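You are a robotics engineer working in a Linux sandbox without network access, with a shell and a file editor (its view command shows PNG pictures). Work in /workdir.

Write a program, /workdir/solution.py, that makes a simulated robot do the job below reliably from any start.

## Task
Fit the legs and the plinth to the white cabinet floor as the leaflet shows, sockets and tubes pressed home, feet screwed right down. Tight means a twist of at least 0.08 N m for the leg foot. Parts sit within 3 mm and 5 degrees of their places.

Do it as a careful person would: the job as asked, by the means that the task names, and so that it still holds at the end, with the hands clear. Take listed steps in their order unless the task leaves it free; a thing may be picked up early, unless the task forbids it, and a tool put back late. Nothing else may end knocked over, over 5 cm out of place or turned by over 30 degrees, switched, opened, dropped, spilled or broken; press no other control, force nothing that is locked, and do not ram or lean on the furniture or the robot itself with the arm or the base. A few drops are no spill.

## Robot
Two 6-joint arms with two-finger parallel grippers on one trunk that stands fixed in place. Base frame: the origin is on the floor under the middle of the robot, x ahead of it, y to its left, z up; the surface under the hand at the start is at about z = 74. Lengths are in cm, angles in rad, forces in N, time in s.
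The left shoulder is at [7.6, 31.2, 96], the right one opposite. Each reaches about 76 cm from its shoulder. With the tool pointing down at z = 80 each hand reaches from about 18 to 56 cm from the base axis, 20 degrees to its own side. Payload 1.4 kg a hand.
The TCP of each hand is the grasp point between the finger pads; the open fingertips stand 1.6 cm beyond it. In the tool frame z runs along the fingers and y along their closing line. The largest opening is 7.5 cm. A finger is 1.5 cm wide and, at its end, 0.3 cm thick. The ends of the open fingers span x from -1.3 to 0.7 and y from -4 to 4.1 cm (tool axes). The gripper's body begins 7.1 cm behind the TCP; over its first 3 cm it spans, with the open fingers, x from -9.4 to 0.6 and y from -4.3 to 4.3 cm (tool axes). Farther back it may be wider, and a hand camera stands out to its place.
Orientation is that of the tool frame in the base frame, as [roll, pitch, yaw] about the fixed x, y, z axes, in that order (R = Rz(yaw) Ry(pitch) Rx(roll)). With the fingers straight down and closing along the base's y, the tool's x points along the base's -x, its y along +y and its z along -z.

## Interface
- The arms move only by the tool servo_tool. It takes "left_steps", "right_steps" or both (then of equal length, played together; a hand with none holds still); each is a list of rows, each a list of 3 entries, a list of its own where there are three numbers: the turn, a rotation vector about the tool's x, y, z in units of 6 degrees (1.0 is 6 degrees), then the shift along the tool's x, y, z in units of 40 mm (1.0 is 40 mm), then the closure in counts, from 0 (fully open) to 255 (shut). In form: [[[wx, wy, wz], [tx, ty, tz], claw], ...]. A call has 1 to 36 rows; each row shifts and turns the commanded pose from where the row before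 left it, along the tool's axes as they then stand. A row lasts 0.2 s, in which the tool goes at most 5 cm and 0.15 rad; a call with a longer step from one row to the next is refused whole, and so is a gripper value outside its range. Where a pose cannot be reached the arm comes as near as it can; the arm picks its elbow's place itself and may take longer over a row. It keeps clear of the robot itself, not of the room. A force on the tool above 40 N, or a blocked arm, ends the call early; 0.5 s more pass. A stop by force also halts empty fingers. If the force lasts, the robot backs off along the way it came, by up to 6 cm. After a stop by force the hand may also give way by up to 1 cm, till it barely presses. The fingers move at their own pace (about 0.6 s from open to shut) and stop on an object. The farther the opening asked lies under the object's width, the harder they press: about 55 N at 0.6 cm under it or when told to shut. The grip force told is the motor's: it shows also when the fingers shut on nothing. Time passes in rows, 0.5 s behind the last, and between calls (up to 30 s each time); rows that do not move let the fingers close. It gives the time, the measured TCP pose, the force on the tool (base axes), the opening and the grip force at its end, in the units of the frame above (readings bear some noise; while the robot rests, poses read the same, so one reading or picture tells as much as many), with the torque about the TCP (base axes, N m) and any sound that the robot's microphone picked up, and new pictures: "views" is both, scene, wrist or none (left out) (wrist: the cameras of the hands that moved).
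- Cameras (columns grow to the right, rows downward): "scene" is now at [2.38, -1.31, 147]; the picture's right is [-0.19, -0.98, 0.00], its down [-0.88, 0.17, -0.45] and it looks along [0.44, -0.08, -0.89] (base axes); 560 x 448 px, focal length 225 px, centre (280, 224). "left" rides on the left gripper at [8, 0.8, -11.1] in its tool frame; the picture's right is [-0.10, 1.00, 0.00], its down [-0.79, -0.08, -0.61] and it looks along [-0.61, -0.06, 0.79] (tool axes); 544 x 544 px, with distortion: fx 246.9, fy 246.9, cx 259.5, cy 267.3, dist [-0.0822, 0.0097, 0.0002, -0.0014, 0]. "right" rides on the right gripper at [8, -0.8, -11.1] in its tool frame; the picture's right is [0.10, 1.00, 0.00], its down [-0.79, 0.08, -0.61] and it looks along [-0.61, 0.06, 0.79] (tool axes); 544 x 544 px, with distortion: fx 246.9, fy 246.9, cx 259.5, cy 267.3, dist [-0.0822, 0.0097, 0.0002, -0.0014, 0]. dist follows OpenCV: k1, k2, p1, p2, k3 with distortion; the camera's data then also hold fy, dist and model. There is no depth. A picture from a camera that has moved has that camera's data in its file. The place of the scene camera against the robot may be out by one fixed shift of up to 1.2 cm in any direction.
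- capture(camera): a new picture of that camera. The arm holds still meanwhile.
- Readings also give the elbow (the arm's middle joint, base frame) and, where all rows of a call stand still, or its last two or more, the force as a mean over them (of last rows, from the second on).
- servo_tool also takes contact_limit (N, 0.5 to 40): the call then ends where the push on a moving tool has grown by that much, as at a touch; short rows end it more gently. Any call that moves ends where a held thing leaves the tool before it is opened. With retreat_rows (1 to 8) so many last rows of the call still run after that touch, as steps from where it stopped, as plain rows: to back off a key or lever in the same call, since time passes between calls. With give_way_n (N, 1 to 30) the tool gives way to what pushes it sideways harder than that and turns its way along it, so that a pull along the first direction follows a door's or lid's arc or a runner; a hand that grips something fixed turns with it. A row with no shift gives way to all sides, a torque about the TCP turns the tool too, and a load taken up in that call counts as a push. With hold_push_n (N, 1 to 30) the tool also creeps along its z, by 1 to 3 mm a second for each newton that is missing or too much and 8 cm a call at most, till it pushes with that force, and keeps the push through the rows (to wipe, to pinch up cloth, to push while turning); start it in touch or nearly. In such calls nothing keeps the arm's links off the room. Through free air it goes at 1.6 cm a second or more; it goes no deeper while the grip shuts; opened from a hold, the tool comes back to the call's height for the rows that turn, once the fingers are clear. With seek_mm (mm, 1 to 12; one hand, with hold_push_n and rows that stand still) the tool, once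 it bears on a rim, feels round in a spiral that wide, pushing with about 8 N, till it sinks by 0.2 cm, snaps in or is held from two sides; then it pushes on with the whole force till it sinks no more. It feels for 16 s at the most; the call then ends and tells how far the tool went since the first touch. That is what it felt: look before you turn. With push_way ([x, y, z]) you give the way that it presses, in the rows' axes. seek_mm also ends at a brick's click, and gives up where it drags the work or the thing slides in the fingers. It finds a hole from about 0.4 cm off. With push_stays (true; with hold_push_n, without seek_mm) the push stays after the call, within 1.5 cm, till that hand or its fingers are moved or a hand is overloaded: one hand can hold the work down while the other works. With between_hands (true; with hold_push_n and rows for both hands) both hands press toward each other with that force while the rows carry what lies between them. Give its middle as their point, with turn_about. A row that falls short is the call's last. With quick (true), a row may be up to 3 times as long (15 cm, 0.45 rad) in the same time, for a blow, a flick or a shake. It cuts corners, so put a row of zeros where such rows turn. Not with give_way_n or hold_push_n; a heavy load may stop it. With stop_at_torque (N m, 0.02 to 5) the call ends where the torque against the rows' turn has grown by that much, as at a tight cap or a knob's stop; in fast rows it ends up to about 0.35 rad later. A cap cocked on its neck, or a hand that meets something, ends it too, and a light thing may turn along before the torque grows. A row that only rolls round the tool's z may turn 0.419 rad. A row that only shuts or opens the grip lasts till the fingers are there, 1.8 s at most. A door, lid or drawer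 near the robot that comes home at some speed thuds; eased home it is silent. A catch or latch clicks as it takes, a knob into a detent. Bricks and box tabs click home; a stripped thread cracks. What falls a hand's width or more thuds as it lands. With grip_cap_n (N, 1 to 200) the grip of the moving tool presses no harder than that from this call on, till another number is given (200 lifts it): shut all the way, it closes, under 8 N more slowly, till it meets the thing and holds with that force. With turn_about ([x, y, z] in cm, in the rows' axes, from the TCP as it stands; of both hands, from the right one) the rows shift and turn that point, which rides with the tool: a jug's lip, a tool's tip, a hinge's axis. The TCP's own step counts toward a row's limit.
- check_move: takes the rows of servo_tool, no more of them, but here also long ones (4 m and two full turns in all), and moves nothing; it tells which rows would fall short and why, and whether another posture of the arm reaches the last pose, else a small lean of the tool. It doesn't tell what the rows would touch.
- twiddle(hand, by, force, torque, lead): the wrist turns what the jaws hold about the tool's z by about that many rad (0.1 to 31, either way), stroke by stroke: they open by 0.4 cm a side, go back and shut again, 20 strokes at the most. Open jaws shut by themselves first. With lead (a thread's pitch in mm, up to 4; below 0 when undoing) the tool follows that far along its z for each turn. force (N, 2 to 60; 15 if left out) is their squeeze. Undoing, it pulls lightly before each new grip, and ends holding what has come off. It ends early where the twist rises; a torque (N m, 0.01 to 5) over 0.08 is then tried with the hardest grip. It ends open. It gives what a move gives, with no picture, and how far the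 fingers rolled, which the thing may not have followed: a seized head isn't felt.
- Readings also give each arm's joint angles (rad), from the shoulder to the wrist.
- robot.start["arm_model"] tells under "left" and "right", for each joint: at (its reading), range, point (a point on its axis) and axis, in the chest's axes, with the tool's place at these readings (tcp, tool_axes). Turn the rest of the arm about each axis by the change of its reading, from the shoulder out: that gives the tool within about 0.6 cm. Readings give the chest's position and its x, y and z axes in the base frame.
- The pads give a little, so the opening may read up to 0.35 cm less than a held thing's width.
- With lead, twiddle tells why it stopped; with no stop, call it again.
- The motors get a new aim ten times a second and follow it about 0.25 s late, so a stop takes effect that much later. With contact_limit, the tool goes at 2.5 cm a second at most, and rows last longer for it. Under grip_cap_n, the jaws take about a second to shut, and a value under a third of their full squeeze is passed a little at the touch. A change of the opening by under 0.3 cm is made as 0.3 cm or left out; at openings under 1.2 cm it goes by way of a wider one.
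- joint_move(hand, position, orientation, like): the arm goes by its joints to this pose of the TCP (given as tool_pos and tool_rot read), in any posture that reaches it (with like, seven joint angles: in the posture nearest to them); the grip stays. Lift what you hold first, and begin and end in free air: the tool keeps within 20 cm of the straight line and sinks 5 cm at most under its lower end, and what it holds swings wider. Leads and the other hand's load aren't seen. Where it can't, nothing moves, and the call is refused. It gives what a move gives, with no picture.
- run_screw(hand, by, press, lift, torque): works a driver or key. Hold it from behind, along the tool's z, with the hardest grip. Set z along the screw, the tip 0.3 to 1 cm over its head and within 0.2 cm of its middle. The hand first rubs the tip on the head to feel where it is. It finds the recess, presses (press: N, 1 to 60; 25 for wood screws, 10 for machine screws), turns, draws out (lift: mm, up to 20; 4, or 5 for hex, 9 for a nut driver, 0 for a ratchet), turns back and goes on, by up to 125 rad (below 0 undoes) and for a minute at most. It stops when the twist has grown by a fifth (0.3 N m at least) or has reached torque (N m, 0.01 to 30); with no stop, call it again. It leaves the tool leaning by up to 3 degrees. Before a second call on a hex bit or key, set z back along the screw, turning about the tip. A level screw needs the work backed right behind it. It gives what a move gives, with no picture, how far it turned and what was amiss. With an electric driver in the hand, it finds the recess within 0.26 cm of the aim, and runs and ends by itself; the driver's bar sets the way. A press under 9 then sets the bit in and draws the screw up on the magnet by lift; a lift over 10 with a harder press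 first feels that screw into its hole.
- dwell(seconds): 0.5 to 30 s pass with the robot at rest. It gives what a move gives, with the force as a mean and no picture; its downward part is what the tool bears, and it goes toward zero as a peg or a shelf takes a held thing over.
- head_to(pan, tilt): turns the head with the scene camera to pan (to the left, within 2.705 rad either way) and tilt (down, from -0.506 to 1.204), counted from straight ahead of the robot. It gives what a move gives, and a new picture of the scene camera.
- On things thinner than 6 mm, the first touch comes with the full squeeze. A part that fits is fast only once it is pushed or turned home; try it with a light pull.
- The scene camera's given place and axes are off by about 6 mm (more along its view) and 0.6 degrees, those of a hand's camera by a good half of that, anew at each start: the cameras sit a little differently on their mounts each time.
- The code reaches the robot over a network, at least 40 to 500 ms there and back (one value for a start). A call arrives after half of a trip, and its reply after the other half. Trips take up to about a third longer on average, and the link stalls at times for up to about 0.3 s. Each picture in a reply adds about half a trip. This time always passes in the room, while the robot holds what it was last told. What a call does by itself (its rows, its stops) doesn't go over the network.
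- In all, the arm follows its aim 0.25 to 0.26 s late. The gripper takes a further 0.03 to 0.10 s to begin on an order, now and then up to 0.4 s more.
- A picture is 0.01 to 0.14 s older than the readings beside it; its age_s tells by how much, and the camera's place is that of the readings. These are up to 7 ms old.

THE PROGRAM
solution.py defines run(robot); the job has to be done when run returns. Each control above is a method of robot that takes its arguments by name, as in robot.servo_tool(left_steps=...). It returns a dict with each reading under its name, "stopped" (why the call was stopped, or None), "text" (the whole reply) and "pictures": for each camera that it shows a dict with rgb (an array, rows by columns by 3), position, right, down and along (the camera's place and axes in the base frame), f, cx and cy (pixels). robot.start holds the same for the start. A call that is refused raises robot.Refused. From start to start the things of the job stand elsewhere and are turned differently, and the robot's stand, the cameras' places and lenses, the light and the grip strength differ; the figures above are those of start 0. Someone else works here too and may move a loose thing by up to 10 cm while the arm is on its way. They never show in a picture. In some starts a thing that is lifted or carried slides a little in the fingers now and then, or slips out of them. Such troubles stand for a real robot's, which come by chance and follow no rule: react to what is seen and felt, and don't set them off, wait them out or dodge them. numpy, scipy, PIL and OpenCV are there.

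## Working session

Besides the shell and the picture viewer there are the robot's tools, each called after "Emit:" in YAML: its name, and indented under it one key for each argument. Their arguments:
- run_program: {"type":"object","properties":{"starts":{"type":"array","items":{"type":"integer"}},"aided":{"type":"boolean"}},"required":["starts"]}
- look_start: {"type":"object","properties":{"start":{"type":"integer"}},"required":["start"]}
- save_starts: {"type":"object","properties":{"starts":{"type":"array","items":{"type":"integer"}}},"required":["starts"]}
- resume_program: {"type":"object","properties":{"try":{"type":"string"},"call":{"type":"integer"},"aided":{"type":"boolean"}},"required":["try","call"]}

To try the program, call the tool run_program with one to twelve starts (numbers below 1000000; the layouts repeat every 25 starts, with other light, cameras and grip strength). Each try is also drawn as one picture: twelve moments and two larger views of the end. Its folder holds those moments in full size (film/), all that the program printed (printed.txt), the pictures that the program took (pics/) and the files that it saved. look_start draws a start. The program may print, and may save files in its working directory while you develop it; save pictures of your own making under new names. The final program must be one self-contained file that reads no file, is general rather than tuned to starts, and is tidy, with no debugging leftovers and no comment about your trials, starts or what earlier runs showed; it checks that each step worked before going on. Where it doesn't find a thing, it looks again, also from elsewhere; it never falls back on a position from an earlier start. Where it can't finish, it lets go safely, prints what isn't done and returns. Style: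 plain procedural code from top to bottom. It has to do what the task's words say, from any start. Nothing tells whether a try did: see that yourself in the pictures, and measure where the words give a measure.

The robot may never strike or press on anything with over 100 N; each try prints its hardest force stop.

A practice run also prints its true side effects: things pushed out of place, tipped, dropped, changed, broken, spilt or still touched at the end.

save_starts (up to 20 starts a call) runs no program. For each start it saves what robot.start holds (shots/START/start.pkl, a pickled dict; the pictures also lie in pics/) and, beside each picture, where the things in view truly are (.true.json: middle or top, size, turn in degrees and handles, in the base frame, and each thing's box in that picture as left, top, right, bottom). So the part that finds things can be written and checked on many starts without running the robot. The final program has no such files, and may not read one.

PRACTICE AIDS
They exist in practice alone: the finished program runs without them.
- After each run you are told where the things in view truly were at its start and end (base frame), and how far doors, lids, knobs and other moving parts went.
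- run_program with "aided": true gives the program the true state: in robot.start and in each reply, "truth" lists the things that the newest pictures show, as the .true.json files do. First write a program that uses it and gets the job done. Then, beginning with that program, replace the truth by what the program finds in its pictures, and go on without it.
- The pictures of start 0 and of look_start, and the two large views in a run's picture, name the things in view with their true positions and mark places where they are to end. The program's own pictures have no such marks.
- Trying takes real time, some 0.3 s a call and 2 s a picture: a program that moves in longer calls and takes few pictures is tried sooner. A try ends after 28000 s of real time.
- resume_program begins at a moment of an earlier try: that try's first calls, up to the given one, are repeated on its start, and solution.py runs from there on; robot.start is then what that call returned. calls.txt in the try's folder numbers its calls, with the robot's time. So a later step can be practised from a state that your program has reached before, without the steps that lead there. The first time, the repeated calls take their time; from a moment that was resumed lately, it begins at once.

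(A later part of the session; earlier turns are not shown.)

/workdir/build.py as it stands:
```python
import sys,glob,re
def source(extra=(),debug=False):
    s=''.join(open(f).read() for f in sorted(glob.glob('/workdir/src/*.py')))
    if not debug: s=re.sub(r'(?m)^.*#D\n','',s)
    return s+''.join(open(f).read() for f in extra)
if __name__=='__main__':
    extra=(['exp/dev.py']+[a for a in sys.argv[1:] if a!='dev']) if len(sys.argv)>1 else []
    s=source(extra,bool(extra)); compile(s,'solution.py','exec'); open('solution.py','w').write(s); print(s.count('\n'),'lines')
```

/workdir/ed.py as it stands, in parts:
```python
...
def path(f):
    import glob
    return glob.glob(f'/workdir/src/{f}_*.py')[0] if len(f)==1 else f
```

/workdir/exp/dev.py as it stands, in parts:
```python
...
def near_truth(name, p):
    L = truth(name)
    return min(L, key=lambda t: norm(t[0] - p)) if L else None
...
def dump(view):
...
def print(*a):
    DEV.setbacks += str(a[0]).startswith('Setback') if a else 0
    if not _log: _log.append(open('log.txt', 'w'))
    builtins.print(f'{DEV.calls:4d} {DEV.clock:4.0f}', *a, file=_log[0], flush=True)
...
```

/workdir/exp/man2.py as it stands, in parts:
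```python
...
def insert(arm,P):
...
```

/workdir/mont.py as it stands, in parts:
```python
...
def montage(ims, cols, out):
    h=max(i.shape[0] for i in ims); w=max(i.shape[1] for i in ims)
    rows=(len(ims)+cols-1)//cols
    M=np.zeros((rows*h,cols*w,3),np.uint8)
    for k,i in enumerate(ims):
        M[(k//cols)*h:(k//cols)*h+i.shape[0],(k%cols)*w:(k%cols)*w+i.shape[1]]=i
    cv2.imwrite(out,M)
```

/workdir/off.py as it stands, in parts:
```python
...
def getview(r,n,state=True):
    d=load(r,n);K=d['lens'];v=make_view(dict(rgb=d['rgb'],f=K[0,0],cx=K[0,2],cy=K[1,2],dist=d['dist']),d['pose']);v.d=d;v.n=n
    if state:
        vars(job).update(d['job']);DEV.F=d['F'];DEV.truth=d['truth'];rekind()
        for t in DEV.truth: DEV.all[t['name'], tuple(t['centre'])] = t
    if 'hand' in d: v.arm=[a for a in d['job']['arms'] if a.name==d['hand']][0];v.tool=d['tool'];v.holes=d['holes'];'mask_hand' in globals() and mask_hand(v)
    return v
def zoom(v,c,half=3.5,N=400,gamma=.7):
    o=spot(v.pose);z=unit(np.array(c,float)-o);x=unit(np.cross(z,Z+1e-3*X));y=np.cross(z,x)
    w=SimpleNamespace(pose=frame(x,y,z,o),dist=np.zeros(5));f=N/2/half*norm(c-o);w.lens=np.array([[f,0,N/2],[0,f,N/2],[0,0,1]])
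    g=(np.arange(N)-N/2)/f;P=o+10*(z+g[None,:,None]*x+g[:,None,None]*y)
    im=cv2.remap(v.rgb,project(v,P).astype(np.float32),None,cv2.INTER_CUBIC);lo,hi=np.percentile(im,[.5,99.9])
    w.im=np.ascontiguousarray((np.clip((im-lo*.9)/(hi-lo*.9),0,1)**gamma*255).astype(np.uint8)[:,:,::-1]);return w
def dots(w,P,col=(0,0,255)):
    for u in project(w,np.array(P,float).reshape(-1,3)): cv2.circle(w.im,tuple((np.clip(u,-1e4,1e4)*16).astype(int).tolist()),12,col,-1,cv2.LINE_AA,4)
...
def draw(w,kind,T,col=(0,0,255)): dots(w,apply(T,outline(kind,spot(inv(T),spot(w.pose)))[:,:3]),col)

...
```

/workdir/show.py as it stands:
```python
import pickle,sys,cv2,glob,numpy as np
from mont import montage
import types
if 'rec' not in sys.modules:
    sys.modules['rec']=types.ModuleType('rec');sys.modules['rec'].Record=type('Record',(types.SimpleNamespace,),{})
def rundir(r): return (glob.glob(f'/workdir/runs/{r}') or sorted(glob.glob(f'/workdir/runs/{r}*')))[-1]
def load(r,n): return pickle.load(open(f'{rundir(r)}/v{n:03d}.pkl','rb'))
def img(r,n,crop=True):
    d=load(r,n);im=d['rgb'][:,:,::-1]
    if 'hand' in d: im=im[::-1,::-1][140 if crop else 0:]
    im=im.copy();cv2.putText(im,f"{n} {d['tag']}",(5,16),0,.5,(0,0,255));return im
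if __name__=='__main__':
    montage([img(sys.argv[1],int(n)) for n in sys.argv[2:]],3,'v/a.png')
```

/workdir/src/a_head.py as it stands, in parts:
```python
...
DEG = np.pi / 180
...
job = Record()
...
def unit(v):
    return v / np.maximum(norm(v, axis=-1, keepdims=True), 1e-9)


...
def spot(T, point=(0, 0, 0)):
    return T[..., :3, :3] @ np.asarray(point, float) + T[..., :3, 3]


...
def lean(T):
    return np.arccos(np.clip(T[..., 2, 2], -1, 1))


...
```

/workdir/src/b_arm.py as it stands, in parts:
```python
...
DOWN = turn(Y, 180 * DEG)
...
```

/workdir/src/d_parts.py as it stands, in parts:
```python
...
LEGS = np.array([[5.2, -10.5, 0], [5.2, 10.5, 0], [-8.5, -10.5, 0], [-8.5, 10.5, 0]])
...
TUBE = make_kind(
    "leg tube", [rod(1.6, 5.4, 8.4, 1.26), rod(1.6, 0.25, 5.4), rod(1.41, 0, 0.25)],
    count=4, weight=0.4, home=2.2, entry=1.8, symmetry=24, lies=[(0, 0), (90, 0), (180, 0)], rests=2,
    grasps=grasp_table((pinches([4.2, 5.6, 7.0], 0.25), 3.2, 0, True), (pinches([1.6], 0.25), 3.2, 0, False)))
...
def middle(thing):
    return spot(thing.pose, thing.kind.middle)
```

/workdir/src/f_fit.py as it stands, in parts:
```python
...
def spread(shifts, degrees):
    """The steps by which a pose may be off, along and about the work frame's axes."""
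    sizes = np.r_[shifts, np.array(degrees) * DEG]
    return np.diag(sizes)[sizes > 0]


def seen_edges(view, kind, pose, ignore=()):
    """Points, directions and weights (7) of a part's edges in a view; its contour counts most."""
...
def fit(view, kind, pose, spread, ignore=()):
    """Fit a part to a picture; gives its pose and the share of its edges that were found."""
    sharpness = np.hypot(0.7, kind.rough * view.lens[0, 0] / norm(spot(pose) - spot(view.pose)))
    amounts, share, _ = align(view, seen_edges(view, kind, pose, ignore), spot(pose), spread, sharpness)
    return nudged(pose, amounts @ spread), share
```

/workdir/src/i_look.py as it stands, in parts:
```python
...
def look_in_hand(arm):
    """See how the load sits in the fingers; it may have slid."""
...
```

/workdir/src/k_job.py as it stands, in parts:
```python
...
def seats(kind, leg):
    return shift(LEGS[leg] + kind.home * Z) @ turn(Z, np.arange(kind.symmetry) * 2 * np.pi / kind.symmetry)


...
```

```bash
cd /workdir && cat src/k_job.py
```

```text
# ---------------------------------------------------------------- the steps of the job

FIRM_PRESS = [6, 14, 20, 25, 29, 32]
FIRM_TWIST = 0.15                                              # N m, beyond the wrist's own friction


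def seats(kind, leg):
    return shift(LEGS[leg] + kind.home * Z) @ turn(Z, np.arange(kind.symmetry) * 2 * np.pi / kind.symmetry)


def feel_in(arm, goal, depth, force):
    """Set the load on its seat again and again, till a push sinks it by this depth."""
    kind, misses, strays = arm.load.kind, [], [np.zeros(3)]
    rim = shift(kind.entry * Z) @ goal
    for attempt in range(1, 25):
        aim = best_aim(misses) - np.mean(strays[-3:], 0)
        land(arm, shift(aim) @ rim @ inv(arm.grip), 0.25)
        miss = step_to(rim, load_pose(arm))[:3] * [1, 1, 0]
        strays.append(np.clip(miss - aim, -0.6, 0.6))
        push(arm, [force / 2, force, force], spot(arm.grip), shift(miss - 1.5 * depth * Z) @ rim @ inv(arm.grip))
        print('    land', (best_aim(misses)[:2] * 10).round(1), (miss[:2] * 10).round(1), mmdeg(step_to(rim, load_pose(arm))), versus(kind, rim) * DEV.pics, job.heard)  #D
        misses.append(step_to(rim, load_pose(arm))[:3])
        if misses[-1][2] < -depth:
            return
        push(arm, [force / 3, 0], spot(arm.grip))
        if attempt % 4 == 0:
            follow(arm, upward_path(arm, 1.5), picture=True)
            look_in_hand(arm)
    raise Setback(f"the {kind.name} does not go onto its seat")


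def press(arm, pose, point, forces):
    """Press a point of the tool down toward a pose, harder and harder, till a part snaps in."""
    force = forces[0] / 2
    for harder in forces:
        miss = step_to(pose, tool_pose(arm))
        if "snap" in job.heard or miss[2] < -0.6 or norm(miss[:2]) > 1.0:
            break
        try:
            push(arm, [(force + harder) / 2, harder, harder], point, shift(miss[:3] * [1, 1, 0]) @ pose)
        except Setback:
            print('    stopped')  #D
            return
        print(f'    {harder}N', mmdeg(step_to(pose, tool_pose(arm))), job.heard, arm.reply[arm.name + '_force'][2], arm.opening)  #D
        force = harder
    push(arm, [force / 2, 1, 0], point)


def press_in_grip(arm, goal, forces):
    press(arm, goal @ inv(arm.grip), spot(arm.grip), forces)
    return "snap" in job.heard


def set_socket(arm, goal):
    feel_in(arm, goal, 0.2, 14)
    return press_in_grip(arm, goal, [21])


def set_tube(arm, goal):
    feel_in(arm, goal, 0.5, 4)
    return press_in_grip(arm, goal, [10, 16, 20, 24])


def set_clip(arm, goal):
    feel_in(arm, goal, 0.5, 3)
    follow(arm, straight_path(arm, shift(-0.2 * Z) @ goal @ inv(arm.grip), 10), press=2)
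    press_in_grip(arm, goal, [7])
    return True


def set_foot(arm, goal):
    feel_in(arm, goal, 0.55, 3)
    push(arm, [1, 0], spot(arm.grip))
    return False


def inspect(thing, leg, views):
    """See that a part sits on its seat, and how deep; else it counts as lost."""
    kind = thing.kind
    seat = max(seats(kind, leg), key=lambda seat: seat[:3, 0] @ thing.pose[:3, 0])
    fits = [fit(view, kind, shift(height * Z) @ seat, spread([0.07, 0.07, 0.3], [1.5, 1.5, 4]), [thing])
            for view in views for height in np.arange(0, kind.entry, 0.6)]
    pose, share = max(fits, key=lambda entry: entry[1], default=(seat, 0))
    print(f'  SET {kind.name} {leg} fast {thing.fast} v{DEV.n - 1} {share:.2f}', mmdeg(step_to(seat, pose)), versus(kind, seat))  #D
    if share < 0.45:
        job.things.remove(thing)
        return False
    thing.fast = thing.fast and pose[2, 3] < kind.home + (0.6 if "snap" in job.heard else 0.3)
    thing.pose = seat if thing.fast else pose
    thing.seat = leg if thing.fast or not upside_down(thing, views) else None
    return thing.seat == leg


def set_part(kind, leg, skill):
    """Bring a loose part onto its seat, let go of it and see that it sits there."""
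    arm, goal = bring(kind, seats(kind, leg))
    thing = arm.load
    thing.fast = skill(arm, goal)
    let_go(arm, HOVER + 4 * (kind is CLIP))
    if not inspect(thing, leg, [hand_view(arm)]):
        raise Setback(f"the {kind.name} does not sit on its seat")
    return thing


def press_home(thing):
    """Press a socket by its plate, or a tube or a clip by its rim, with both fingertips till it is home."""
    kind = thing.kind
    height, opening, forces = {SOCKET: (1.25, 4.7, FIRM_PRESS), TUBE: (TUBE.height, 2.55, FIRM_PRESS),
                               CLIP: (1.6, 3.5, [4, 7, 10])}[kind]
    around, slant = (a.ravel() * DEG for a in np.meshgrid(np.arange(0, 360, 10), np.arange(-50, 51, 5)))
    tips = np.c_[np.clip(-5 * slant, -0.6, 0.5), 0 * slant, 0 * slant + 1.55]
    poses = shift(spot(thing.pose, height * Z)) @ turn(Z, around) @ turn(Y, slant) @ DOWN @ shift(-tips)
    drawbacks = 4 * slant ** 2 + 20 * (kind is CLIP) * np.sin(around) ** 4
    costs = np.array([with_crowding(strain(arm, poses, HOVER) + drawbacks + parked(arm), arm, poses, opening,
                                    all_but(thing)) for arm in job.arms])
    if np.isinf(costs.min()):
        raise Setback("the fingertips don't reach")
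    a, best = np.unravel_index(costs.argmin(), costs.shape)
    arm, rise, job.heard = job.arms[a], HOVER + 4 * (kind is CLIP), ""
    travel(arm, shift(rise * Z) @ poses[best], rest=0)
    set_fingers(arm, opening, picture=kind is TUBE)
    if kind is TUBE and upside_down(thing, [hand_view(arm)]):
        thing.seat = None
        raise Setback("the leg tube is upside down")
    print(f'  tips slant {slant[best] / DEG:.0f} mouth {thing.mouth:.1f}')  #D
    aim = poses[best]
    for _ in range(5):
        land(arm, shift(0.3 * Z) @ aim)
        aside = spot(inv(poses[best]) @ tool_pose(arm))[1]
        if abs(aside) < 0.12:
            break
        aim = aim @ shift(-0.6 * aside * Y)
    press(arm, shift((kind.home - thing.pose[2, 3]) * Z) @ poses[best], tips[best], forces)
    follow(arm, upward_path(arm, rise), picture=True)
    thing.presses += 1
    thing.fast = "snap" in job.heard or kind is CLIP or thing.presses > 2
    if inspect(thing, thing.seat, [hand_view(arm)]) and thing.pose[2, 3] > kind.home + kind.entry - 0.2:
        thing.seat = None
    if not thing.fast or thing not in job.things:
        raise Setback(f"the {kind.name} has not gone home")


def plan_stroke(foot):
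    """The arm, its grasp and the angles of the longest easy stroke that turns a foot clockwise."""
    angles = np.arange(36) * -10 * DEG
    best = Record(merit=0)
    for arm, slant in product(job.arms, np.arange(-40, 51, 5) * DEG):
        grasp = shift(2.8 * Z) @ turn(Y, -slant) @ DOWN @ shift([0.3, 0, -0.4])
        poses = shift(spot(foot.pose)) @ turn(Z, angles) @ grasp
        costs = strain(arm, shift((FOOT.home - foot.pose[2, 3]) * Z) @ poses, 4.0)
        costs = with_crowding(costs, arm, poses, 7.0, all_but(foot))
        for first, count in product(range(36), range(4, 21)):
            span = np.take(costs, range(first, first + count), mode="wrap")
            merit = (count - 1) / (count + 6) / (1 + 0.1 * span.max() + 0.1 * span.mean() + 0.05 * parked(arm))
            if merit > best.merit:
                best = Record(merit=merit, arm=arm, grasp=grasp, angles=angles[first] + angles[[0, count - 1]])
    if not best.merit:
        raise Setback("no hand can turn the foot")
    return best.arm, best.grasp, best.angles


def stroke_path(arm, place, grasp, first, last, lead=0.0):
    """Postures that take a grasp round a foot from one angle to another, rising by lead in each turn."""
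    speeds = np.minimum(*[np.arange(1, abs(first - last) / 0.13 + 4)[::way] for way in (1, -1)]).clip(0, 3)
    turned = (last - first) * np.r_[0, np.cumsum(speeds) / speeds.sum()]
    path = posture(arm, shift(np.outer(turned / (2 * np.pi) * lead, Z)) @ place @ turn(Z, first + turned) @ grasp, -0.1)
    if np.isnan(path).any():
        raise Setback("a pose is out of reach")
    return path


def screw_down(foot):
    """Turn a foot stroke by stroke, till it is right down and has twice withstood a firm twist.

    The fingers squeeze only as hard as that takes: they slip well before they could lever the leg out.
    """
    arm, grasp, (first, last) = plan_stroke(foot)
    print(f'  stroke {arm.name} slant {lean(grasp @ DOWN) / DEG:.0f} span {(first - last) / DEG:.0f}')  #D
    ready_fingers(arm, 6.5)
    place = shift(LEGS[foot.seat] + foot.pose[2, 3] * Z)
    start, withstood, free_twists = min(first, last + angle_left(foot)), 0, []
    travel(arm, shift(2.7 * Z) @ place @ turn(Z, start) @ grasp)
    land(arm, place @ turn(Z, start) @ grasp, height=2.5)
    job.squeeze = 9
    for _ in range(int(8 * 2 * np.pi / (first - last))):
        set_fingers(arm, 0, 4)
        a = step_to(place @ turn(Z, start) @ grasp, tool_pose(arm)), arm.opening, arm.reply[arm.name + '_grip_force']  #D
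        try:
            follow(arm, stroke_path(arm, place, grasp, start, last, PITCH), rest=1, press=3)
            twist = arm.reply[arm.name + "_moment"][2]
        except Setback:
            twist = np.inf
        b = step_to(place @ turn(Z, last) @ grasp, tool_pose(arm)), arm.opening, twist, round((start - last) / DEG)  #D
        set_fingers(arm, 6.5, 2)
        take_up_command(arm)
        start = min(first, last + angle_left(foot, start - last))
        follow(arm, stroke_path(arm, place, grasp, last, start), picture=True)
        pose, share = fit(hand_view(arm), FOOT, place, spread([0.05, 0.05, 0.3], [1, 1, 0]), [foot])
        print(f'    v{DEV.n - 1} shut', mmdeg(a[0])[:-15], *a[1:], 'end', mmdeg(b[0]), *b[1:], f'z {pose[2, 3]:.2f} {share:.2f}', versus(FOOT, pose))  #D
        if share < 0.35:
            job.things.remove(foot)
            raise Setback("the leg foot is not in its tube")
        foot.pose = place = shift(LEGS[foot.seat] + pose[2, 3] * Z)
        if pose[2, 3] > FOOT.home + 0.18:
            free_twists.append(twist)
        elif twist > np.median(free_twists[-5:] or 0.1) + FIRM_TWIST:
            withstood += 1
        elif pose[2, 3] < FOOT.home + 0.11:
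            job.squeeze = min(job.squeeze + 3, 24)
        if withstood == 2:
            job.squeeze, foot.fast = 200, True
            follow(arm, upward_path(arm, HOVER), rest=0)
            return
    raise Setback("the leg foot does not get tight")


def angle_left(foot, turned=0.0):
    """How far a foot has yet to be turned, with a good bit to spare."""
    return max((foot.pose[2, 3] - FOOT.home) / PITCH * 2 * np.pi - turned, 0) + 50 * DEG
```

```bash
cd /workdir && dmesg 2>/dev/null | tail -3; cat > /tmp/q.py <<'E'
import sys;sys.path.insert(0,'/workdir')
from off import *
ims=[]
for n in (49,50,51,52,53,54):
    v=getview('032_start17',n)
    L=[a.load for a in job.arms if a.load]+[t for t in job.things if t.kind is TUBE]
    t=min(L,key=lambda t:norm((middle(t)-LEGS[2])[:2]))
    P=t.pose if norm((middle(t)-LEGS[2])[:2])<3 else seats(TUBE,2)[0]
    w=zoom(v,spot(P,[0,0,4]),7);draw(w,TUBE,P);ims.append(w.im)
montage(ims,3,'v/a.png')
E
python3 /tmp/q.py; for s in 11 15 19 23 5; do echo == $s; c=$(grep -m1 "Setback with leg tube" runs/032_start$s/log.txt | awk '{print $1}'); grep -B40 -m1 "Setback with leg tube" runs/032_start$s/log.txt | tac | sed '/take leg tube/q' | tac | cut -c1-210 | head -14; done
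```

```text
== 11
 174  490 take leg tube [14. 35.  2.] left slant 45 moves 1 cost 22
 176  500   close v40 0.63 cover 0.47 cal 0 0.00 0 [4.2 1.1 0.2 | 0.0 0.0 1.6] <5.3 2.5 0.1 y113 t90/90>
 180  511   shut 3.13 [7.0 2.5 11.0 | 0.7 -1.8 0.5]
 183  522   in hand v41 cal 0 0.88 4 still 0.31 [1.2 -0.5 0.6 | 0.0 -0.0 -0.1] <1.7 -0.9 -1.7 y61 t7/0> slid 0.34 [0.5 0.8 0.9 | 0.7 0.7 -2.6] <1.5 -0.0 -1.5 y61 t7/1>
 183  522   hover slant 45 v41 q [-0.63  1.14 -0.68  0.92 -0.8  -1.71]
 187  531     land [0. 0.] [-0.3  1.3] [-0.8 -1.2 -1.1 | -0.4 0.4 -0.2]  
 192  542     land [0. 0.] [-2.2  1.9] [-1.8 2.0 -1.8 | 0.1 0.4 0.0]  
 196  549     land [0. 0.] [ 1.2 -0.8] [0.7 -2.3 -2.7 | -1.0 0.4 0.1]  
 201  559     land [0. 0.] [ 1.4 -1.2] [1.0 -2.2 -3.0 | -0.3 0.7 0.2]  
 203  563   in hand v42 cal 0 0.90 1 still 0.58 [1.9 -1.7 0.5 | -0.0 0.0 0.2] <3.8 -2.4 -1.3 y60 t5/1> slid 0.63 [0.3 -0.1 0.8 | 1.1 1.2 1.2] <3.0 -1.5 -1.1 y60 t5/1>
 206  569     land [0. 0.] [-0.3 -0.6] [-0.7 -1.5 -2.0 | -0.6 0.5 -0.1]  
 211  581     land [0. 0.] [-0.7  1.1] [-0.3 0.1 -1.1 | -0.8 0.4 -0.0]  
 216  592     land [0.5 0. ] [ 1.4 -0.6] [2.2 -0.5 -1.4 | -0.0 -0.3 -0.0]  
 221  602     land [0.5 0. ] [ 3.5 -1.6] [3.7 -1.4 -1.3 | -0.3 -0.4 -0.1]  
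== 15
 175  498 take leg tube [-8.  0.  3.] right slant 50 moves 1 cost 11
 178  513   close v44 0.86 cover 0.64 cal 0 0.76 1 [-0.9 2.7 -0.0 | -0.0 -0.0 -0.3] <0.9 0.8 -0.1 y150 t90/90>
 181  521   shut 3.02 [-0.1 0.4 -0.5 | 0.0 0.1 -0.1]
 185  533   in hand v45 cal 0 0.83 1 still 0.69 [-0.3 0.7 -0.4 | -0.0 0.0 -0.0] <0.6 -0.7 -0.7 y-75 t0/0> slid 0.68 [-0.1 0.2 -1.5 | -0.5 -0.2 -0.1] <0.7 -0.8 -1.7 y-75 t0/0>
 185  533   hover slant 40 v45 q [0.06 0.34 0.59 0.63 0.7  1.58]
 188  540     land [0. 0.] [0.1 0.6] [0.4 -1.5 -11.9 | -0.7 0.3 -0.0]  
 189  541     10N [1.1 -1.6 1.1 | -0.4 0.2 -0.1]  11.6 3.02
 190  543     16N [0.7 -1.0 1.5 | -0.2 0.2 0.0]  17.7 3.02
 191  544     20N [0.6 -1.1 1.6 | -0.1 0.2 -0.0]  21.8 3.02
 192  546     24N [-0.6 -0.8 0.3 | -0.2 0.4 0.1] snap 24.5 3.02
 195  551   SET leg tube 2 fast True v46 0.38 [-0.4 -0.1 8.4 | 0.5 -2.7 0.0] <0.0 0.0 -0.0 y-75 t0/0>
 195  551 Setback with leg tube 3: the leg tube does not sit on its seat
== 19
 314  903 take leg tube [23. 39.  2.] left slant 50 moves 1 cost 17
 316  911   close v84 0.83 cover 0.55 cal 0 0.00 0 [1.1 0.4 -0.0 | -0.0 -0.0 0.8] <1.3 -1.1 -0.1 y-65 t90/90>
 320  922   shut 3.04 [0.2 -0.8 2.1 | 0.1 -0.1 -0.4]
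 324  935   in hand v85 cal 0 0.87 4 still 0.71 [0.0 -0.1 -2.6 | 0.0 0.0 -0.0] <-0.9 -1.2 2.1 y104 t2/0> slid 0.91 [-1.7 -1.1 -4.2 | -0.8 1.4 -0.0] <-1.7 -1.6 0.5 y104 t2/1>
 324  935   hover slant 40 v85 q [-1.    0.96 -0.49  1.    0.7   1.63]
 327  942     land [0. 0.] [ 1.2 -0.9] [0.8 -1.9 -0.2 | -0.2 -0.3 -0.3]  
 331  949     land [0. 0.] [0.5 0.6] [0.5 -0.1 -0.6 | 0.1 -0.6 -0.1]  
 335  956     land [-0.2  0.3] [-1.   0.8] [-0.1 -0.0 0.1 | -0.2 -0.5 -0.2]  
 339  964     land [-0.2  0.8] [-0.5  0.9] [0.0 0.4 -0.0 | -0.0 -0.4 -0.2]  
 341  967   in hand v86 cal 0 0.86 0 still 0.71 [-0.1 0.1 -0.0 | 0.0 0.0 -0.0] <-1.9 -2.2 0.6 y104 t4/1> slid 0.78 [-1.4 -0.5 0.5 | -0.3 0.9 0.9] <-2.5 -2.6 1.1 y104 t4/1>
 344  973     land [-0.7 -0.7] [-2.3 -0.9] [-2.0 -2.7 -0.7 | 0.1 -0.3 -0.5]  
 348  981     land [-0.7 -0.7] [-0.4 -1.1] [0.3 -1.6 -0.6 | 0.1 -0.5 -0.3]  
 353  991     land [-1.  -0.2] [ 0.5 -1.5] [1.2 -2.4 0.0 | -0.2 -0.6 -0.2]  
 357  998     land [-1.  -0.2] [-1.2  0.4] [0.1 0.1 -0.4 | 0.5 -0.9 -0.3]  
== 23
 204  649 take leg tube [19. 17.  2.] left slant 50 moves 1 cost 17
 206  654   close v49 0.80 cover 0.31 cal 0 0.76 2 [0.2 -2.4 0.0 | 0.0 0.0 0.1] <0.4 -0.9 -0.0 y-87 t90/90>
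 209  662   shut 3.02 [1.0 -1.0 3.2 | -0.2 -0.2 -0.1]
 212  674   in hand v50 cal 0 0.87 2 still 0.55 [-0.6 -0.1 -1.6 | -0.0 0.0 -0.1] <-0.2 -0.1 0.9 y-163 t1/0> slid 0.64 [-3.2 -1.9 -1.7 | -1.1 1.8 0.7] <-1.5 -1.2 0.8 y-163 t1/2>
 212  674   hover slant 40 v50 q [-1.15  0.85 -0.28  1.12  0.71  1.45]
 215  681     land [0. 0.] [-0.6  0.4] [-0.9 0.5 0.5 | 0.4 -0.3 -0.1]  
 219  689     land [0.3 0. ] [0.5 2.2] [-0.2 2.4 0.8 | 0.6 -0.2 -0.1]  
 223  698     land [0.3 0. ] [ 0.9 -1.4] [1.5 -1.6 1.4 | -0.2 -0.2 0.0]  
 227  706     land [0.3 0. ] [ 1.1 -0.9] [0.9 -1.0 0.5 | 0.2 -0.5 -0.1]  
 229  710   in hand v51 cal 0 0.87 2 still 0.64 [0.2 0.3 -0.5 | -0.0 0.0 0.0] <-1.3 -1.5 -0.2 y-164 t3/1> slid 0.71 [-3.0 -1.8 -0.2 | -1.4 2.3 4.0] <-2.8 -2.6 0.1 y-164 t3/2>
 233  720     land [0. 0.] [-0.  -1.5] [0.9 -1.1 0.6 | 0.0 -0.2 -0.1]  
 237  728     land [0. 0.] [ 0.5 -1.6] [0.8 -2.2 0.6 | -0.4 -0.3 0.1]  
 242  739     land [0. 0.] [-0.5 -1.4] [-0.3 -1.4 0.1 | 0.1 -0.7 0.1]  
 246  747     land [0.3 0.3] [-0.6  1.7] [-0.3 2.4 0.8 | 0.5 -0.6 -0.2]  
== 5
 170  460 take leg tube [ 7. 28.  4.] right slant 45 moves 1 cost 10
 172  466   close v37 0.81 cover 0.58 cal 0 0.00 0 [2.5 0.7 0.1 | 0.0 0.0 4.7] <0.6 -0.1 -0.1 y-106 t0/0>
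 175  473   shut 3.1 [1.4 0.8 2.2 | 0.2 -0.1 -0.3]
 178  482   in hand v38 cal 0 0.74 3 still 0.80 [0.1 0.5 -1.8 | 0.0 -0.0 0.0] <1.0 0.0 0.2 y-85 t1/1> slid 0.80 [0.1 0.8 -1.6 | 1.7 -0.3 1.0] <0.8 -1.0 0.3 y-85 t1/2>
 178  482   hover slant 45 v38 q [ 0.04  0.53  0.19  0.49  0.75 -1.08]
 181  488     land [0. 0.] [-1.2 -0.4] [0.1 0.1 -10.6 | 0.0 -0.4 0.1]  
 182  490     10N [0.5 -0.7 0.4 | -0.3 -0.3 0.1]  11.3 3.1
 183  491     16N [-0.1 -1.4 -0.1 | -0.2 0.0 -0.0]  14.5 3.1
 184  493     20N [-0.1 -1.0 -0.4 | -0.2 0.0 0.0]  18.3 3.1
 185  494     24N [-1.7 -1.1 -1.9 | -0.2 0.3 0.0]  20.6 3.1
 188  500   SET leg tube 0 fast False v39 0.78 [0.1 0.3 0.6 | -0.7 0.2 0.0] <1.0 -1.0 -1.0 y-85 t0/0>
 191  506   tips slant 0 mouth 3.4
 194  514     6N [-2.5 -2.2 -0.7 | -0.1 0.4 0.2]  4.7 2.6
 195  515     14N [1.1 -1.2 -1.1 | 0.1 -0.6 0.1]  10.8 2.6
```

View /workdir/v/a.png

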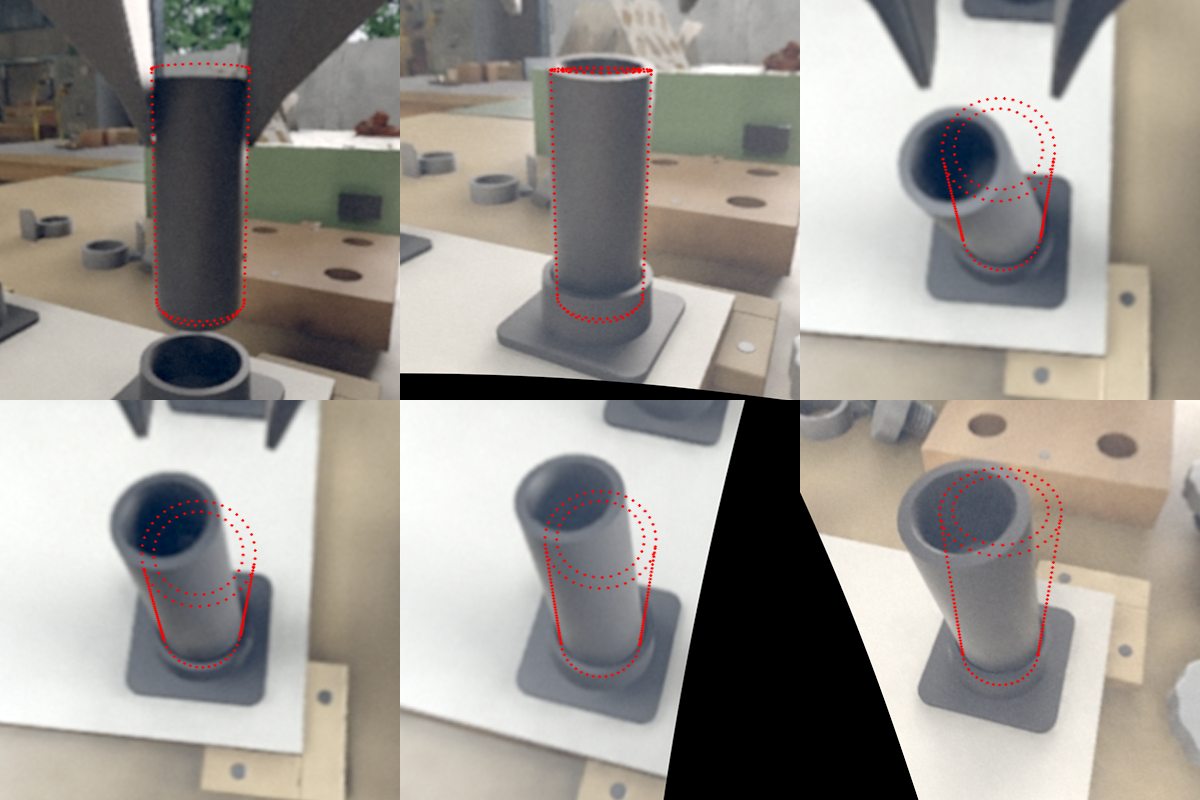

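```bash
cd /workdir; sed -n 70,140p exp/dev.py; sed -n 120,165p src/d_parts.py; cat > ih.py <<'E'
exec(open('off.py').read())
import re,os
def cases(name='leg tube',runs='0(28|29|32|3[3-9]|4.)'):
    for f in sorted(glob.glob('runs/0*/log.txt')):
        r=f.split('/')[1]
        if not re.match(runs,r): continue
        cur=None;first=True
        for l in open(f):
            m=re.search(r'take (\w+ \w+)',l)
            if m: cur=m[1];first=True
            m=re.search(r'in hand v(\d+)',l)
            if m and cur==name: yield r,int(m[1]),first,l;first=False
if __name__=='__main__':
    D=[]
    for r,n,first,l in cases():
        if re.search(r't[89]\d/',l) or (r=='032_start17' and n>49): continue
        D.append((r,n,first))
    pickle.dump(D,open('v/ih.pkl','wb'));print(len(D),sum(d[2] for d in D))
E
python3 ih.py
```

```text
    if k is PLINTH: yaw += 90
    return make_thing(k, shift(c) @ turn(Z, yaw * DEG) @ turn(Y, (tilt if tilt > 8 else 0) * DEG) @ shift(-k.middle))
def true_bench(F):
    return [make_thing(k, np.eye(4)) for k in (make_kind('table',[box((-22,48),(-65,65),(-3,0))],gap=4), FLOOR, STOPS)] + [make_thing(TRUNK, shift(-F)),make_thing(BLOCK,shift([-8,-28.5,0])),make_thing(RACK,shift([-.5,-41.15,0])@turn(Z,-90*DEG))]
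def true_goals(kind, leg):
    if kind is PLINTH: return shift([8.6, 0, kind.home])[None]
    return shift(LEGS[leg] + kind.home * Z) @ turn(Z, np.arange(kind.symmetry) * 2 * np.pi / kind.symmetry)
def mmdeg(d): return '[%s | %s]' % (' '.join('%.1f' % x for x in d[:3] * 10), ' '.join('%.1f' % x for x in d[3:] / DEG))
def versus(kind, P):
    c = spot(P, kind.middle); t = near_truth(kind.name, c) if DEV.F is not None else None
    return '' if t is None else '<%s y%.0f t%.0f/%.0f>' % (' '.join('%.1f' % x for x in (c - t[0]) * 10), t[1], t[2], lean(P) / DEG)
def guess_note(found, peak, best, others, strict):
    c = spot(best.pose, best.kind.middle)
    if not DEV.all: return
    t = min(DEV.all.values(), key=lambda t: norm(t['centre'] - DEV.F - c)); d = c - t['centre'] + DEV.F
    good = t['name'] == best.kind.name and norm(d) < 1 and (abs(lean(best.pose) / DEG - t['tilt']) < 20 or best.kind is TUBE)
    DEV.stats.append((good, best.kind.name, best.merit, best.edges, best.area, others[0].merit))
    if good != found and (found or not strict): print('   guess BAD', found, c.round(), t['name'], t['tilt'], d.round(1), 'pk%.2f' % peak, ' | '.join('%s%.0f %.0f/%.0f e%.0f' % (g.kind.name.split()[1], lean(g.pose) / DEG, g.merit, g.area, g.edges) for g in [best] + others[:2]))
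def true_mouth(P):
    c = spot(P, TUBE.middle); L = [t for t in DEV.all.values() if t['name'] == 'leg tube']
    if not L: return 0
    t = min(L, key=lambda t: norm(t['centre'] - DEV.F - c))
    return np.sign(true_thing(t, DEV.F).pose[:3, 2] @ P[:3, 2])
def mouth_note(view, pose):
    u, f, d = view.uneven; del view.uneven
    open('mouth.txt', 'a').write('%d %.3f %.2f %.0f %d %.0f %.0f\n' % (true_mouth(pose) * np.sign(f), u, abs(f), d, getattr(view, 'n', -1), *spot(pose, TUBE.middle)[:2]))
def survey_note():
    print('SURVEY v%d' % (DEV.n - 1), [len(loose(k)) for k in SMALL_PARTS + [PLINTH]], 'mouth', np.array([t.mouth * (true_mouth(t.pose) or 1) for t in loose(TUBE)]), [(b.kind.name[:3], *spot(b.pose)[:2].round().tolist()) for b in job.bench[4:]], job.bench[0].kind.low[:2])
_tr = []
def trace(arm, rows):
    if not _tr: _tr.append(open('trace.pk', 'wb'))
    r = arm.reply
    pickle.dump(dict(call=DEV.calls, t=DEV.clock, hand=arm.name, commands=np.array([q for _, _, q in rows]), claw=arm.claw, motor=arm.motor, q=arm.q, effort=arm.effort, lag=arm.lag, tool=tool_pose(arm), opening=arm.opening, text=r['text'], force=r[arm.name + '_force'], moment=r[arm.name + '_moment'], grip=r[arm.name + '_grip_force'], truth=r.get('truth'), by=[f.name for f in __import__('traceback').extract_stack()[-7:-2]]), _tr[0]); _tr[0].flush()
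def plinth_note(plinth, pose):
    print('    bear', spot(pose), mmdeg(step_to(pose, plinth.pose)), [a.opening for a in job.arms], [a.reply[a.name + '_force'][1] for a in job.arms])
def route_note(arm, goal, detour, best, opening):
    if len(detour) > 2:
        th = job.things + job.bench; s = ''
        if best[1] is not None:
            g = arm_gaps(arm, best[1], opening, th, bool(arm.load)); p = spot(tool_pose(arm, best[1]))
            w = np.minimum(*(g[:, [e]] + 0.2 * norm(p - p[e], axis=1) for e in (0, -1))); d = g - np.minimum(w - .2, 2); i, j = np.unravel_index(d.argmin(), d.shape)
            s = '%s gap %.1f at %d/%d' % (th[i].kind.name, g[i, j], j, len(p))
        print('  DETOUR', arm.name, '%.1f' % best[0], s, spot(tool_pose(arm)).round(), spot(tool_pose(arm, goal)).round(), arm.q.round(1), goal.round(1))
def stop_note(reply, count):
    print('    STOP', count, ' '.join(l for l in reply['text'].split('\n') if 'stopped' in l or 'reach' in l).replace('; the commanded pose is now the measured one', '').replace('approached as far as the arm can', '')[:130])
_run = run
def run(robot):
    try: _run(robot)
    except Exception: print(__import__('traceback').format_exc()[-1500:])
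    """Tool poses that take the plinth by its upper edge."""
    along, slant, height = (a.ravel() for a in np.meshgrid(np.arange(-6, 7), np.arange(-50, 51, 5), [7.5, 8.5]))
    poses = shift(np.outer(along, Y) + np.outer(height, Z) + 0.8 * X) @ turn(X, slant * DEG)
    return [(poses @ turn(Z, side * 90 * DEG) @ DOWN, 1.6, (along / 2) ** 2 + height - 7.5, True) for side in (-1, 1)]


def grasp_table(*sets):
    """Each set gives tool poses, the width they hold, their drawback and whether they can fit the part."""
    poses = np.concatenate([entry[0] for entry in sets])
    widths, drawbacks, fitting = (np.concatenate([np.broadcast_to(entry[k], len(entry[0])) for entry in sets])
                                  for k in (1, 2, 3))
    return Record(poses=poses, widths=widths, drawbacks=drawbacks, fitting=fitting)


# home: height of a part's underside once it is fitted; entry: how far above that it first
# meets its seat; lies: lean and roll of the ways it can lie; rests: how many of these are
# safe to put it down in; symmetry: like turns about its axis.
SOCKET = make_kind(
    "leg socket", [rod(2.05, 1.25, 3.05, 1.75), box((-2.9, 2.9), (-2.9, 2.9), (0.85, 1.25), 0.7)]
    + [rod(0.3, 0, 0.85, x=x, y=y) for x, y in PEGS],
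    count=4, weight=0.3, home=0.95, entry=0.85, symmetry=4, lies=[(0, 0), (62, 0), (117, 0), (180, 0)], rests=1,
    grasps=grasp_table((pinches([2.35], 0), 4.1, 0, True)))
TUBE = make_kind(
    "leg tube", [rod(1.6, 5.4, 8.4, 1.26), rod(1.6, 0.25, 5.4), rod(1.41, 0, 0.25)],
    count=4, weight=0.4, home=2.2, entry=1.8, symmetry=24, lies=[(0, 0), (90, 0), (180, 0)], rests=2,
    grasps=grasp_table((pinches([4.2, 5.6, 7.0], 0.25), 3.2, 0, True), (pinches([1.6], 0.25), 3.2, 0, False)))
CLIP = make_kind(
    "plinth clip", [rod(2.05, 0, 1.6, 1.65), box((1.9, 3.05), (-0.9, 0.9), (0, 0.4)),
                    box((3.05, 3.35), (-1.3, 1.3), (0, 3.4))],
    count=2, weight=0.1, home=4.0, entry=6.6, symmetry=1,
    lies=[(0, 0), (90, 0), (90, 76), (90, -76), (161, 0)], rests=1,
    grasps=grasp_table((pinches([1.25], 0), 4.1, 0, True),
                       (shift(3.2 * X) @ turn(Z, 90 * DEG) @ pinches([2.7], 0, sides=2), 0.3, 3, False)))
FOOT = make_kind(
    "leg foot", [rod(0.75, 0, 0.25), rod(1.0, 0.25, 2.2), rod(2.3, 2.2, 3.4)], rough=0.06,
    count=4, weight=0.3, home=8.4, entry=2.2, symmetry=24, lies=[(58, 0), (0, 0), (180, 0), (90, 0)], rests=2,
    grasps=grasp_table((pinches([2.8], 0.6), 4.7, 0, True), (pinches([3.1], 0), 4.7, 3, True)))
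PLINTH = make_kind(
    "plinth board", [box((0, 1.6), (-15, 15), (0, 9.8))]
    + [box((-0.7, 0), (y - 2.05, y + 2.05), (3.0, 5.2)) for y in (-10.5, 10.5)], gap=0.4,
    count=1, weight=3.0, home=1.8, entry=2.65, symmetry=1, lies=[(0, 0)], rests=0, grasps=grasp_table(*edge_grips()))
SMALL_PARTS = [SOCKET, TUBE, CLIP, FOOT]
END_FOR_END = shift(TUBE.height * Z) @ turn(X, np.pi)

FLOOR = make_kind("cabinet floor", [box((-13, 13), (-15, 15), (0, FLOOR_TOP))], gap=2)
FLOOR_FACE = make_kind("floor's upper face", [box((-13, 13), (-15, 15), (FLOOR_TOP, FLOOR_TOP))], gap=0.8)
125 103
```

```bash
cd /workdir && cat > ih2.py <<'E'
exec(open('off.py').read())
D=pickle.load(open('v/ih.pkl','rb'));R=[]
for r,n,first in D:
    v=getview(r,n);arm=v.arm;prior=v.tool@arm.grip
    t=near_truth('leg tube',spot(prior,TUBE.middle))
    if t is None or norm(t[0]-spot(prior,TUBE.middle))>2: continue
    out=unit((spot(prior)-spot(v.pose))*[1,1,0]);M=np.array([out,np.cross(Z,out),Z])
    hand_view=lambda a:v
    pr=print;print=lambda *a:0
    try: look_in_hand(arm)
    except Setback: pass
    print=pr
    P=v.tool@arm.grip
    e=lambda P:np.r_[M@(spot(P,TUBE.middle)-t[0])*10,(M@P[:3,2])[:2]/DEG]
    sh=fit(v,TUBE,P,spread([.01]*3,[0]*3),[arm.load])[1]
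    R.append(np.r_[e(P),t[2],norm(e(P)[3:])-t[2],first])
    if len(sys.argv)>1 and (abs(e(P)[0])>1.5 or abs(R[-1][6])>1.5): print(r,n,int(first),'slant %.0f'%(lean(v.tool@DOWN)/DEG),'prior',e(prior).round(1),'fit',e(P).round(1),'true tilt',t[2],'%.2f'%sh)
R=np.array(R);print('mean',R.mean(0),'\nstd ',R.std(0),'\nmed abs',np.median(abs(R),0), 'bad',(abs(R[:,0])>1.5).sum(),(abs(R[:,6])>1.5).sum())
E
python3 ih2.py v
```

```text
Traceback (most recent call last):
  File "/workdir/ih2.py", line 10, in <module>
    try: look_in_hand(arm)
         ~~~~~~~~~~~~^^^^^
  File "<string>", line 1722, in look_in_hand
AttributeError: 'Record' object has no attribute 'share'
```

```bash
cd /workdir && sed -i "s/v.holes=d\['holes'\];/v.holes=d['holes'];v.share=v.chi=0;/" off.py && time python3 ih2.py v
```

```text
028_start16 45 1 slant 55 prior [ 1.3  0.2 -0.1 -0.1 -0.1] fit [ 2.9  0.3 -1.  -0.1 -0.1] true tilt 2 0.72
028_start16 50 1 slant 35 prior [ 1.5 -0.8 -0.4 -0.4 -0.3] fit [ 1.6 -0.6 -0.7 -0.4 -0.3] true tilt 0 0.77
029_start10 42 1 slant 50 prior [-0.4 -0.1  0.6 -0.4  0.1] fit [-1.7  0.4  0.1  1.5  0.3] true tilt 1 0.81
029_start22 47 1 slant 55 prior [-1.  -0.4  4.8 -0.4  0.1] fit [ 2.5 -0.7 -0.8 -1.1 -0.1] true tilt 3 0.64
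029_start24 33 1 slant 60 prior [-3.3  0.2  1.3  0.1  0.1] fit [-1.7 -0.4  0.8  0.1  0.1] true tilt 0 0.60
029_start4 33 1 slant 50 prior [ 0.1  0.4 -0.5  0.4  0.3] fit [ 5.5  0.4 -2.5  1.1  0.1] true tilt 0 0.66
029_start4 34 0 slant 50 prior [ 5.4  0.5 -2.9  0.4 -0.2] fit [ 4.7  0.5 -2.8  0.4 -0.2] true tilt 0 0.64
032_start11 38 1 slant 40 prior [-2.   2.6  4.5 -0.1  0. ] fit [-1.3  1.3  1.   0.8 -1.4] true tilt 0 0.71
032_start11 41 1 slant 45 prior [ 0.2  0.5 -2.3 -0.3 -0.1] fit [ 0.5  1.9 -1.7 -0.3 -0.1] true tilt 7 0.30
032_start11 42 0 slant 46 prior [ 0.4  1.9 -1.9 -0.9 -0.4] fit [ 1.8  4.  -1.3 -0.9 -0.4] true tilt 5 0.51
032_start11 43 0 slant 45 prior [ 1.5  3.7 -2.1 -0.5 -1.1] fit [ 2.2  2.2 -1.9 -0.5 -1.1] true tilt 3 0.54
032_start11 44 0 slant 46 prior [ 1.9  3.7 -1.2 -0.5  0.3] fit [ 2.8  2.6 -1.1 -0.5  0.3] true tilt 4 0.62
032_start11 45 0 slant 48 prior [ 2.   2.2 -0.5 -2.6  0.3] fit [ 2.8  1.3 -0.2 -2.6  0.3] true tilt 3 0.62
032_start17 49 1 slant 56 prior [-0.2  0.4  3.7 -0.6  0.2] fit [ 6.4  1.  -1.6  7.6  0.5] true tilt 1 0.51
032_start19 85 1 slant 40 prior [-1.4  0.1  4.8 -0.3  0.3] fit [-2.3  0.4  0.5  1.2 -0.4] true tilt 2 0.87
032_start19 86 0 slant 42 prior [-2.9  0.2  0.6 -0.5 -0.3] fit [-3.5  0.6  1.1  0.2 -0.9] true tilt 4 0.77
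032_start19 87 0 slant 43 prior [-3.7  0.6  0.4 -1.1 -0. ] fit [-3.7  0.6  0.4 -1.1 -0. ] true tilt 6 0.79
032_start19 88 0 slant 43 prior [-3.1  0.7  0.1 -0.3  0.1] fit [-4.2  1.   0.5  1.2 -0.5] true tilt 5 0.77
032_start19 89 0 slant 45 prior [-4.9  1.3  0.7 -1.  -0.3] fit [-6.5  1.8  1.2  1.2 -1.2] true tilt 7 0.80
032_start19 90 0 slant 47 prior [-6.8  1.6  0.7 -0.4 -0. ] fit [-7.9  1.4  1.3  1.   0.1] true tilt 9 0.69
032_start19 91 0 slant 49 prior [-8.1  1.3  1.8 -0.7  0.1] fit [-8.5  1.3  2.  -0.3  0.2] true tilt 11 0.87
032_start19 92 0 slant 42 prior [ -0.9  -0.4  10.4 -57.3  -1.3] fit [ -1.3  -0.4  10.6 -57.3  -1.3] true tilt 77 0.54
032_start23 50 1 slant 40 prior [ 0.2 -0.3  2.5  0.  -0.1] fit [-1.8  0.6  0.8  2.  -1. ] true tilt 1 0.75
032_start23 51 0 slant 42 prior [-2.3 -0.4  0.3 -0.2  0.5] fit [-3.9  0.   0.1  2.4  0.1] true tilt 3 0.68
032_start23 52 0 slant 45 prior [-3.3  0.6  0.7 -0.7  0.2] fit [-5.5  0.8  2.6  2.  -0.1] true tilt 6 0.60
032_start23 53 0 slant 48 prior [-6.   0.3  1.9 -0.6  0.2] fit [-8.9  1.   2.5  3.8 -0.9] true tilt 8 0.63
032_start23 54 0 slant 53 prior [-10.1   1.2   1.7  -0.7  -0.4] fit [-12.9   1.5   3.5   2.5  -0.7] true tilt 13 0.64
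032_start23 55 0 slant 56 prior [-12.1   2.3   2.7  -1.6  -1.1] fit [-12.1   2.5   2.8  -1.6  -1.1] true tilt 16 0.47
032_start23 56 0 slant 56 prior [-12.    1.5   2.8  -1.   -0.2] fit [-15.1   1.7   4.9   2.   -0.6] true tilt 16 0.61
032_start23 57 0 slant 33 prior [ -4.4  -1.1  15.4 -57.3  -1.1] fit [ -4.3  -1.1  15.3 -57.3  -1.1] true tilt 72 0.43
032_start8 35 0 slant 40 prior [ 0.4  0.7  0.5 -0.1 -0.4] fit [ 0.4  0.7  0.2 -0.1 -0.4] true tilt 2 0.92
mean [-0.58  0.09  0.11 -0.82 -0.09  2.86 -1.08  0.82] 
std  [2.89 0.9  1.99 7.29 0.59 9.57 3.34 0.38] 
med abs [0.45 0.5  0.56 0.32 0.38 1.   0.38 1.  ] bad 27 22
real	0m5.466s
user	0m10.603s
sys	0m0.076s
```

```bash
cd /workdir && grep -n "def mask_hand" -A22 src/e_camera.py; cat > ih3.py <<'E'
exec(open('off.py').read())
ims=[]
for a in sys.argv[1:]:
    r,n=a.split(':');r=r.replace('_','_start')
    v=getview(r,int(n));arm=v.arm;hand_view=lambda a:v
    try: look_in_hand(arm)
    except Setback: pass
    P=v.tool@arm.grip;k=arm.load.kind
    w=zoom(v,spot(P,k.middle),6,N=500);dots(w,seen_edges(v,k,P,[arm.load])[:,:3]);ims.append(w.im)
montage(ims,3,'v/a.png')
E
python3 ih3.py 032_19:85 032_19:91 032_23:50 029_4:33 032_17:49 032_11:41 >/dev/null
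```

```text
182:def mask_hand(view):
183-    """Mark the pixels that the fingers and their rails cover."""
184-    finger = np.array([[0.7, 0, 1.7], [-0.9, 0, 1.7], [-4.5, 0, -2.2], [-7.5, 0, -5], [0.7, 0.3, 1.7],
185-                       [0.7, 2.4, -5], [0.7, 2.4, -7], [0.7, 0, -7]]) + Y * view.arm.opening / 2
186-    rails = np.array([[x, y, z] for x, z in [(-9.4, -4), (0.7, -5.8), (0.7, -12)] for y in (-5, 5)])
187-    for solid in (finger, finger * [1, -1, 1], rails):
188-        corners = cv2.convexHull(np.rint(project(view, apply(view.tool, solid))).astype(np.int32))
189-        cv2.fillConvexPoly(view.free, corners, 0)
190-        cv2.polylines(view.free, [corners], True, 0, 5)
191-
192-
193-def hand_view(arm):
194-    """The picture that came with the last move, or else a new one."""
195-    if arm.name not in arm.reply["pictures"] or arm.reply is job.robot.start:
196-        send(arm, [arm.command], picture=True)
197-    view = make_view(arm.reply["pictures"].pop(arm.name), camera_pose(arm, arm.errors))
198-    view.arm, view.tool = arm, tool_pose(arm)
199-    mask_hand(view)
200-    if arm.load:
201-        arm.load.pose = load_pose(arm)
202-    calibrate(arm, view)
203-    view.tool = view.pose @ inv(nudged(arm.mount, arm.errors[12:18]))
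204-    return view
```

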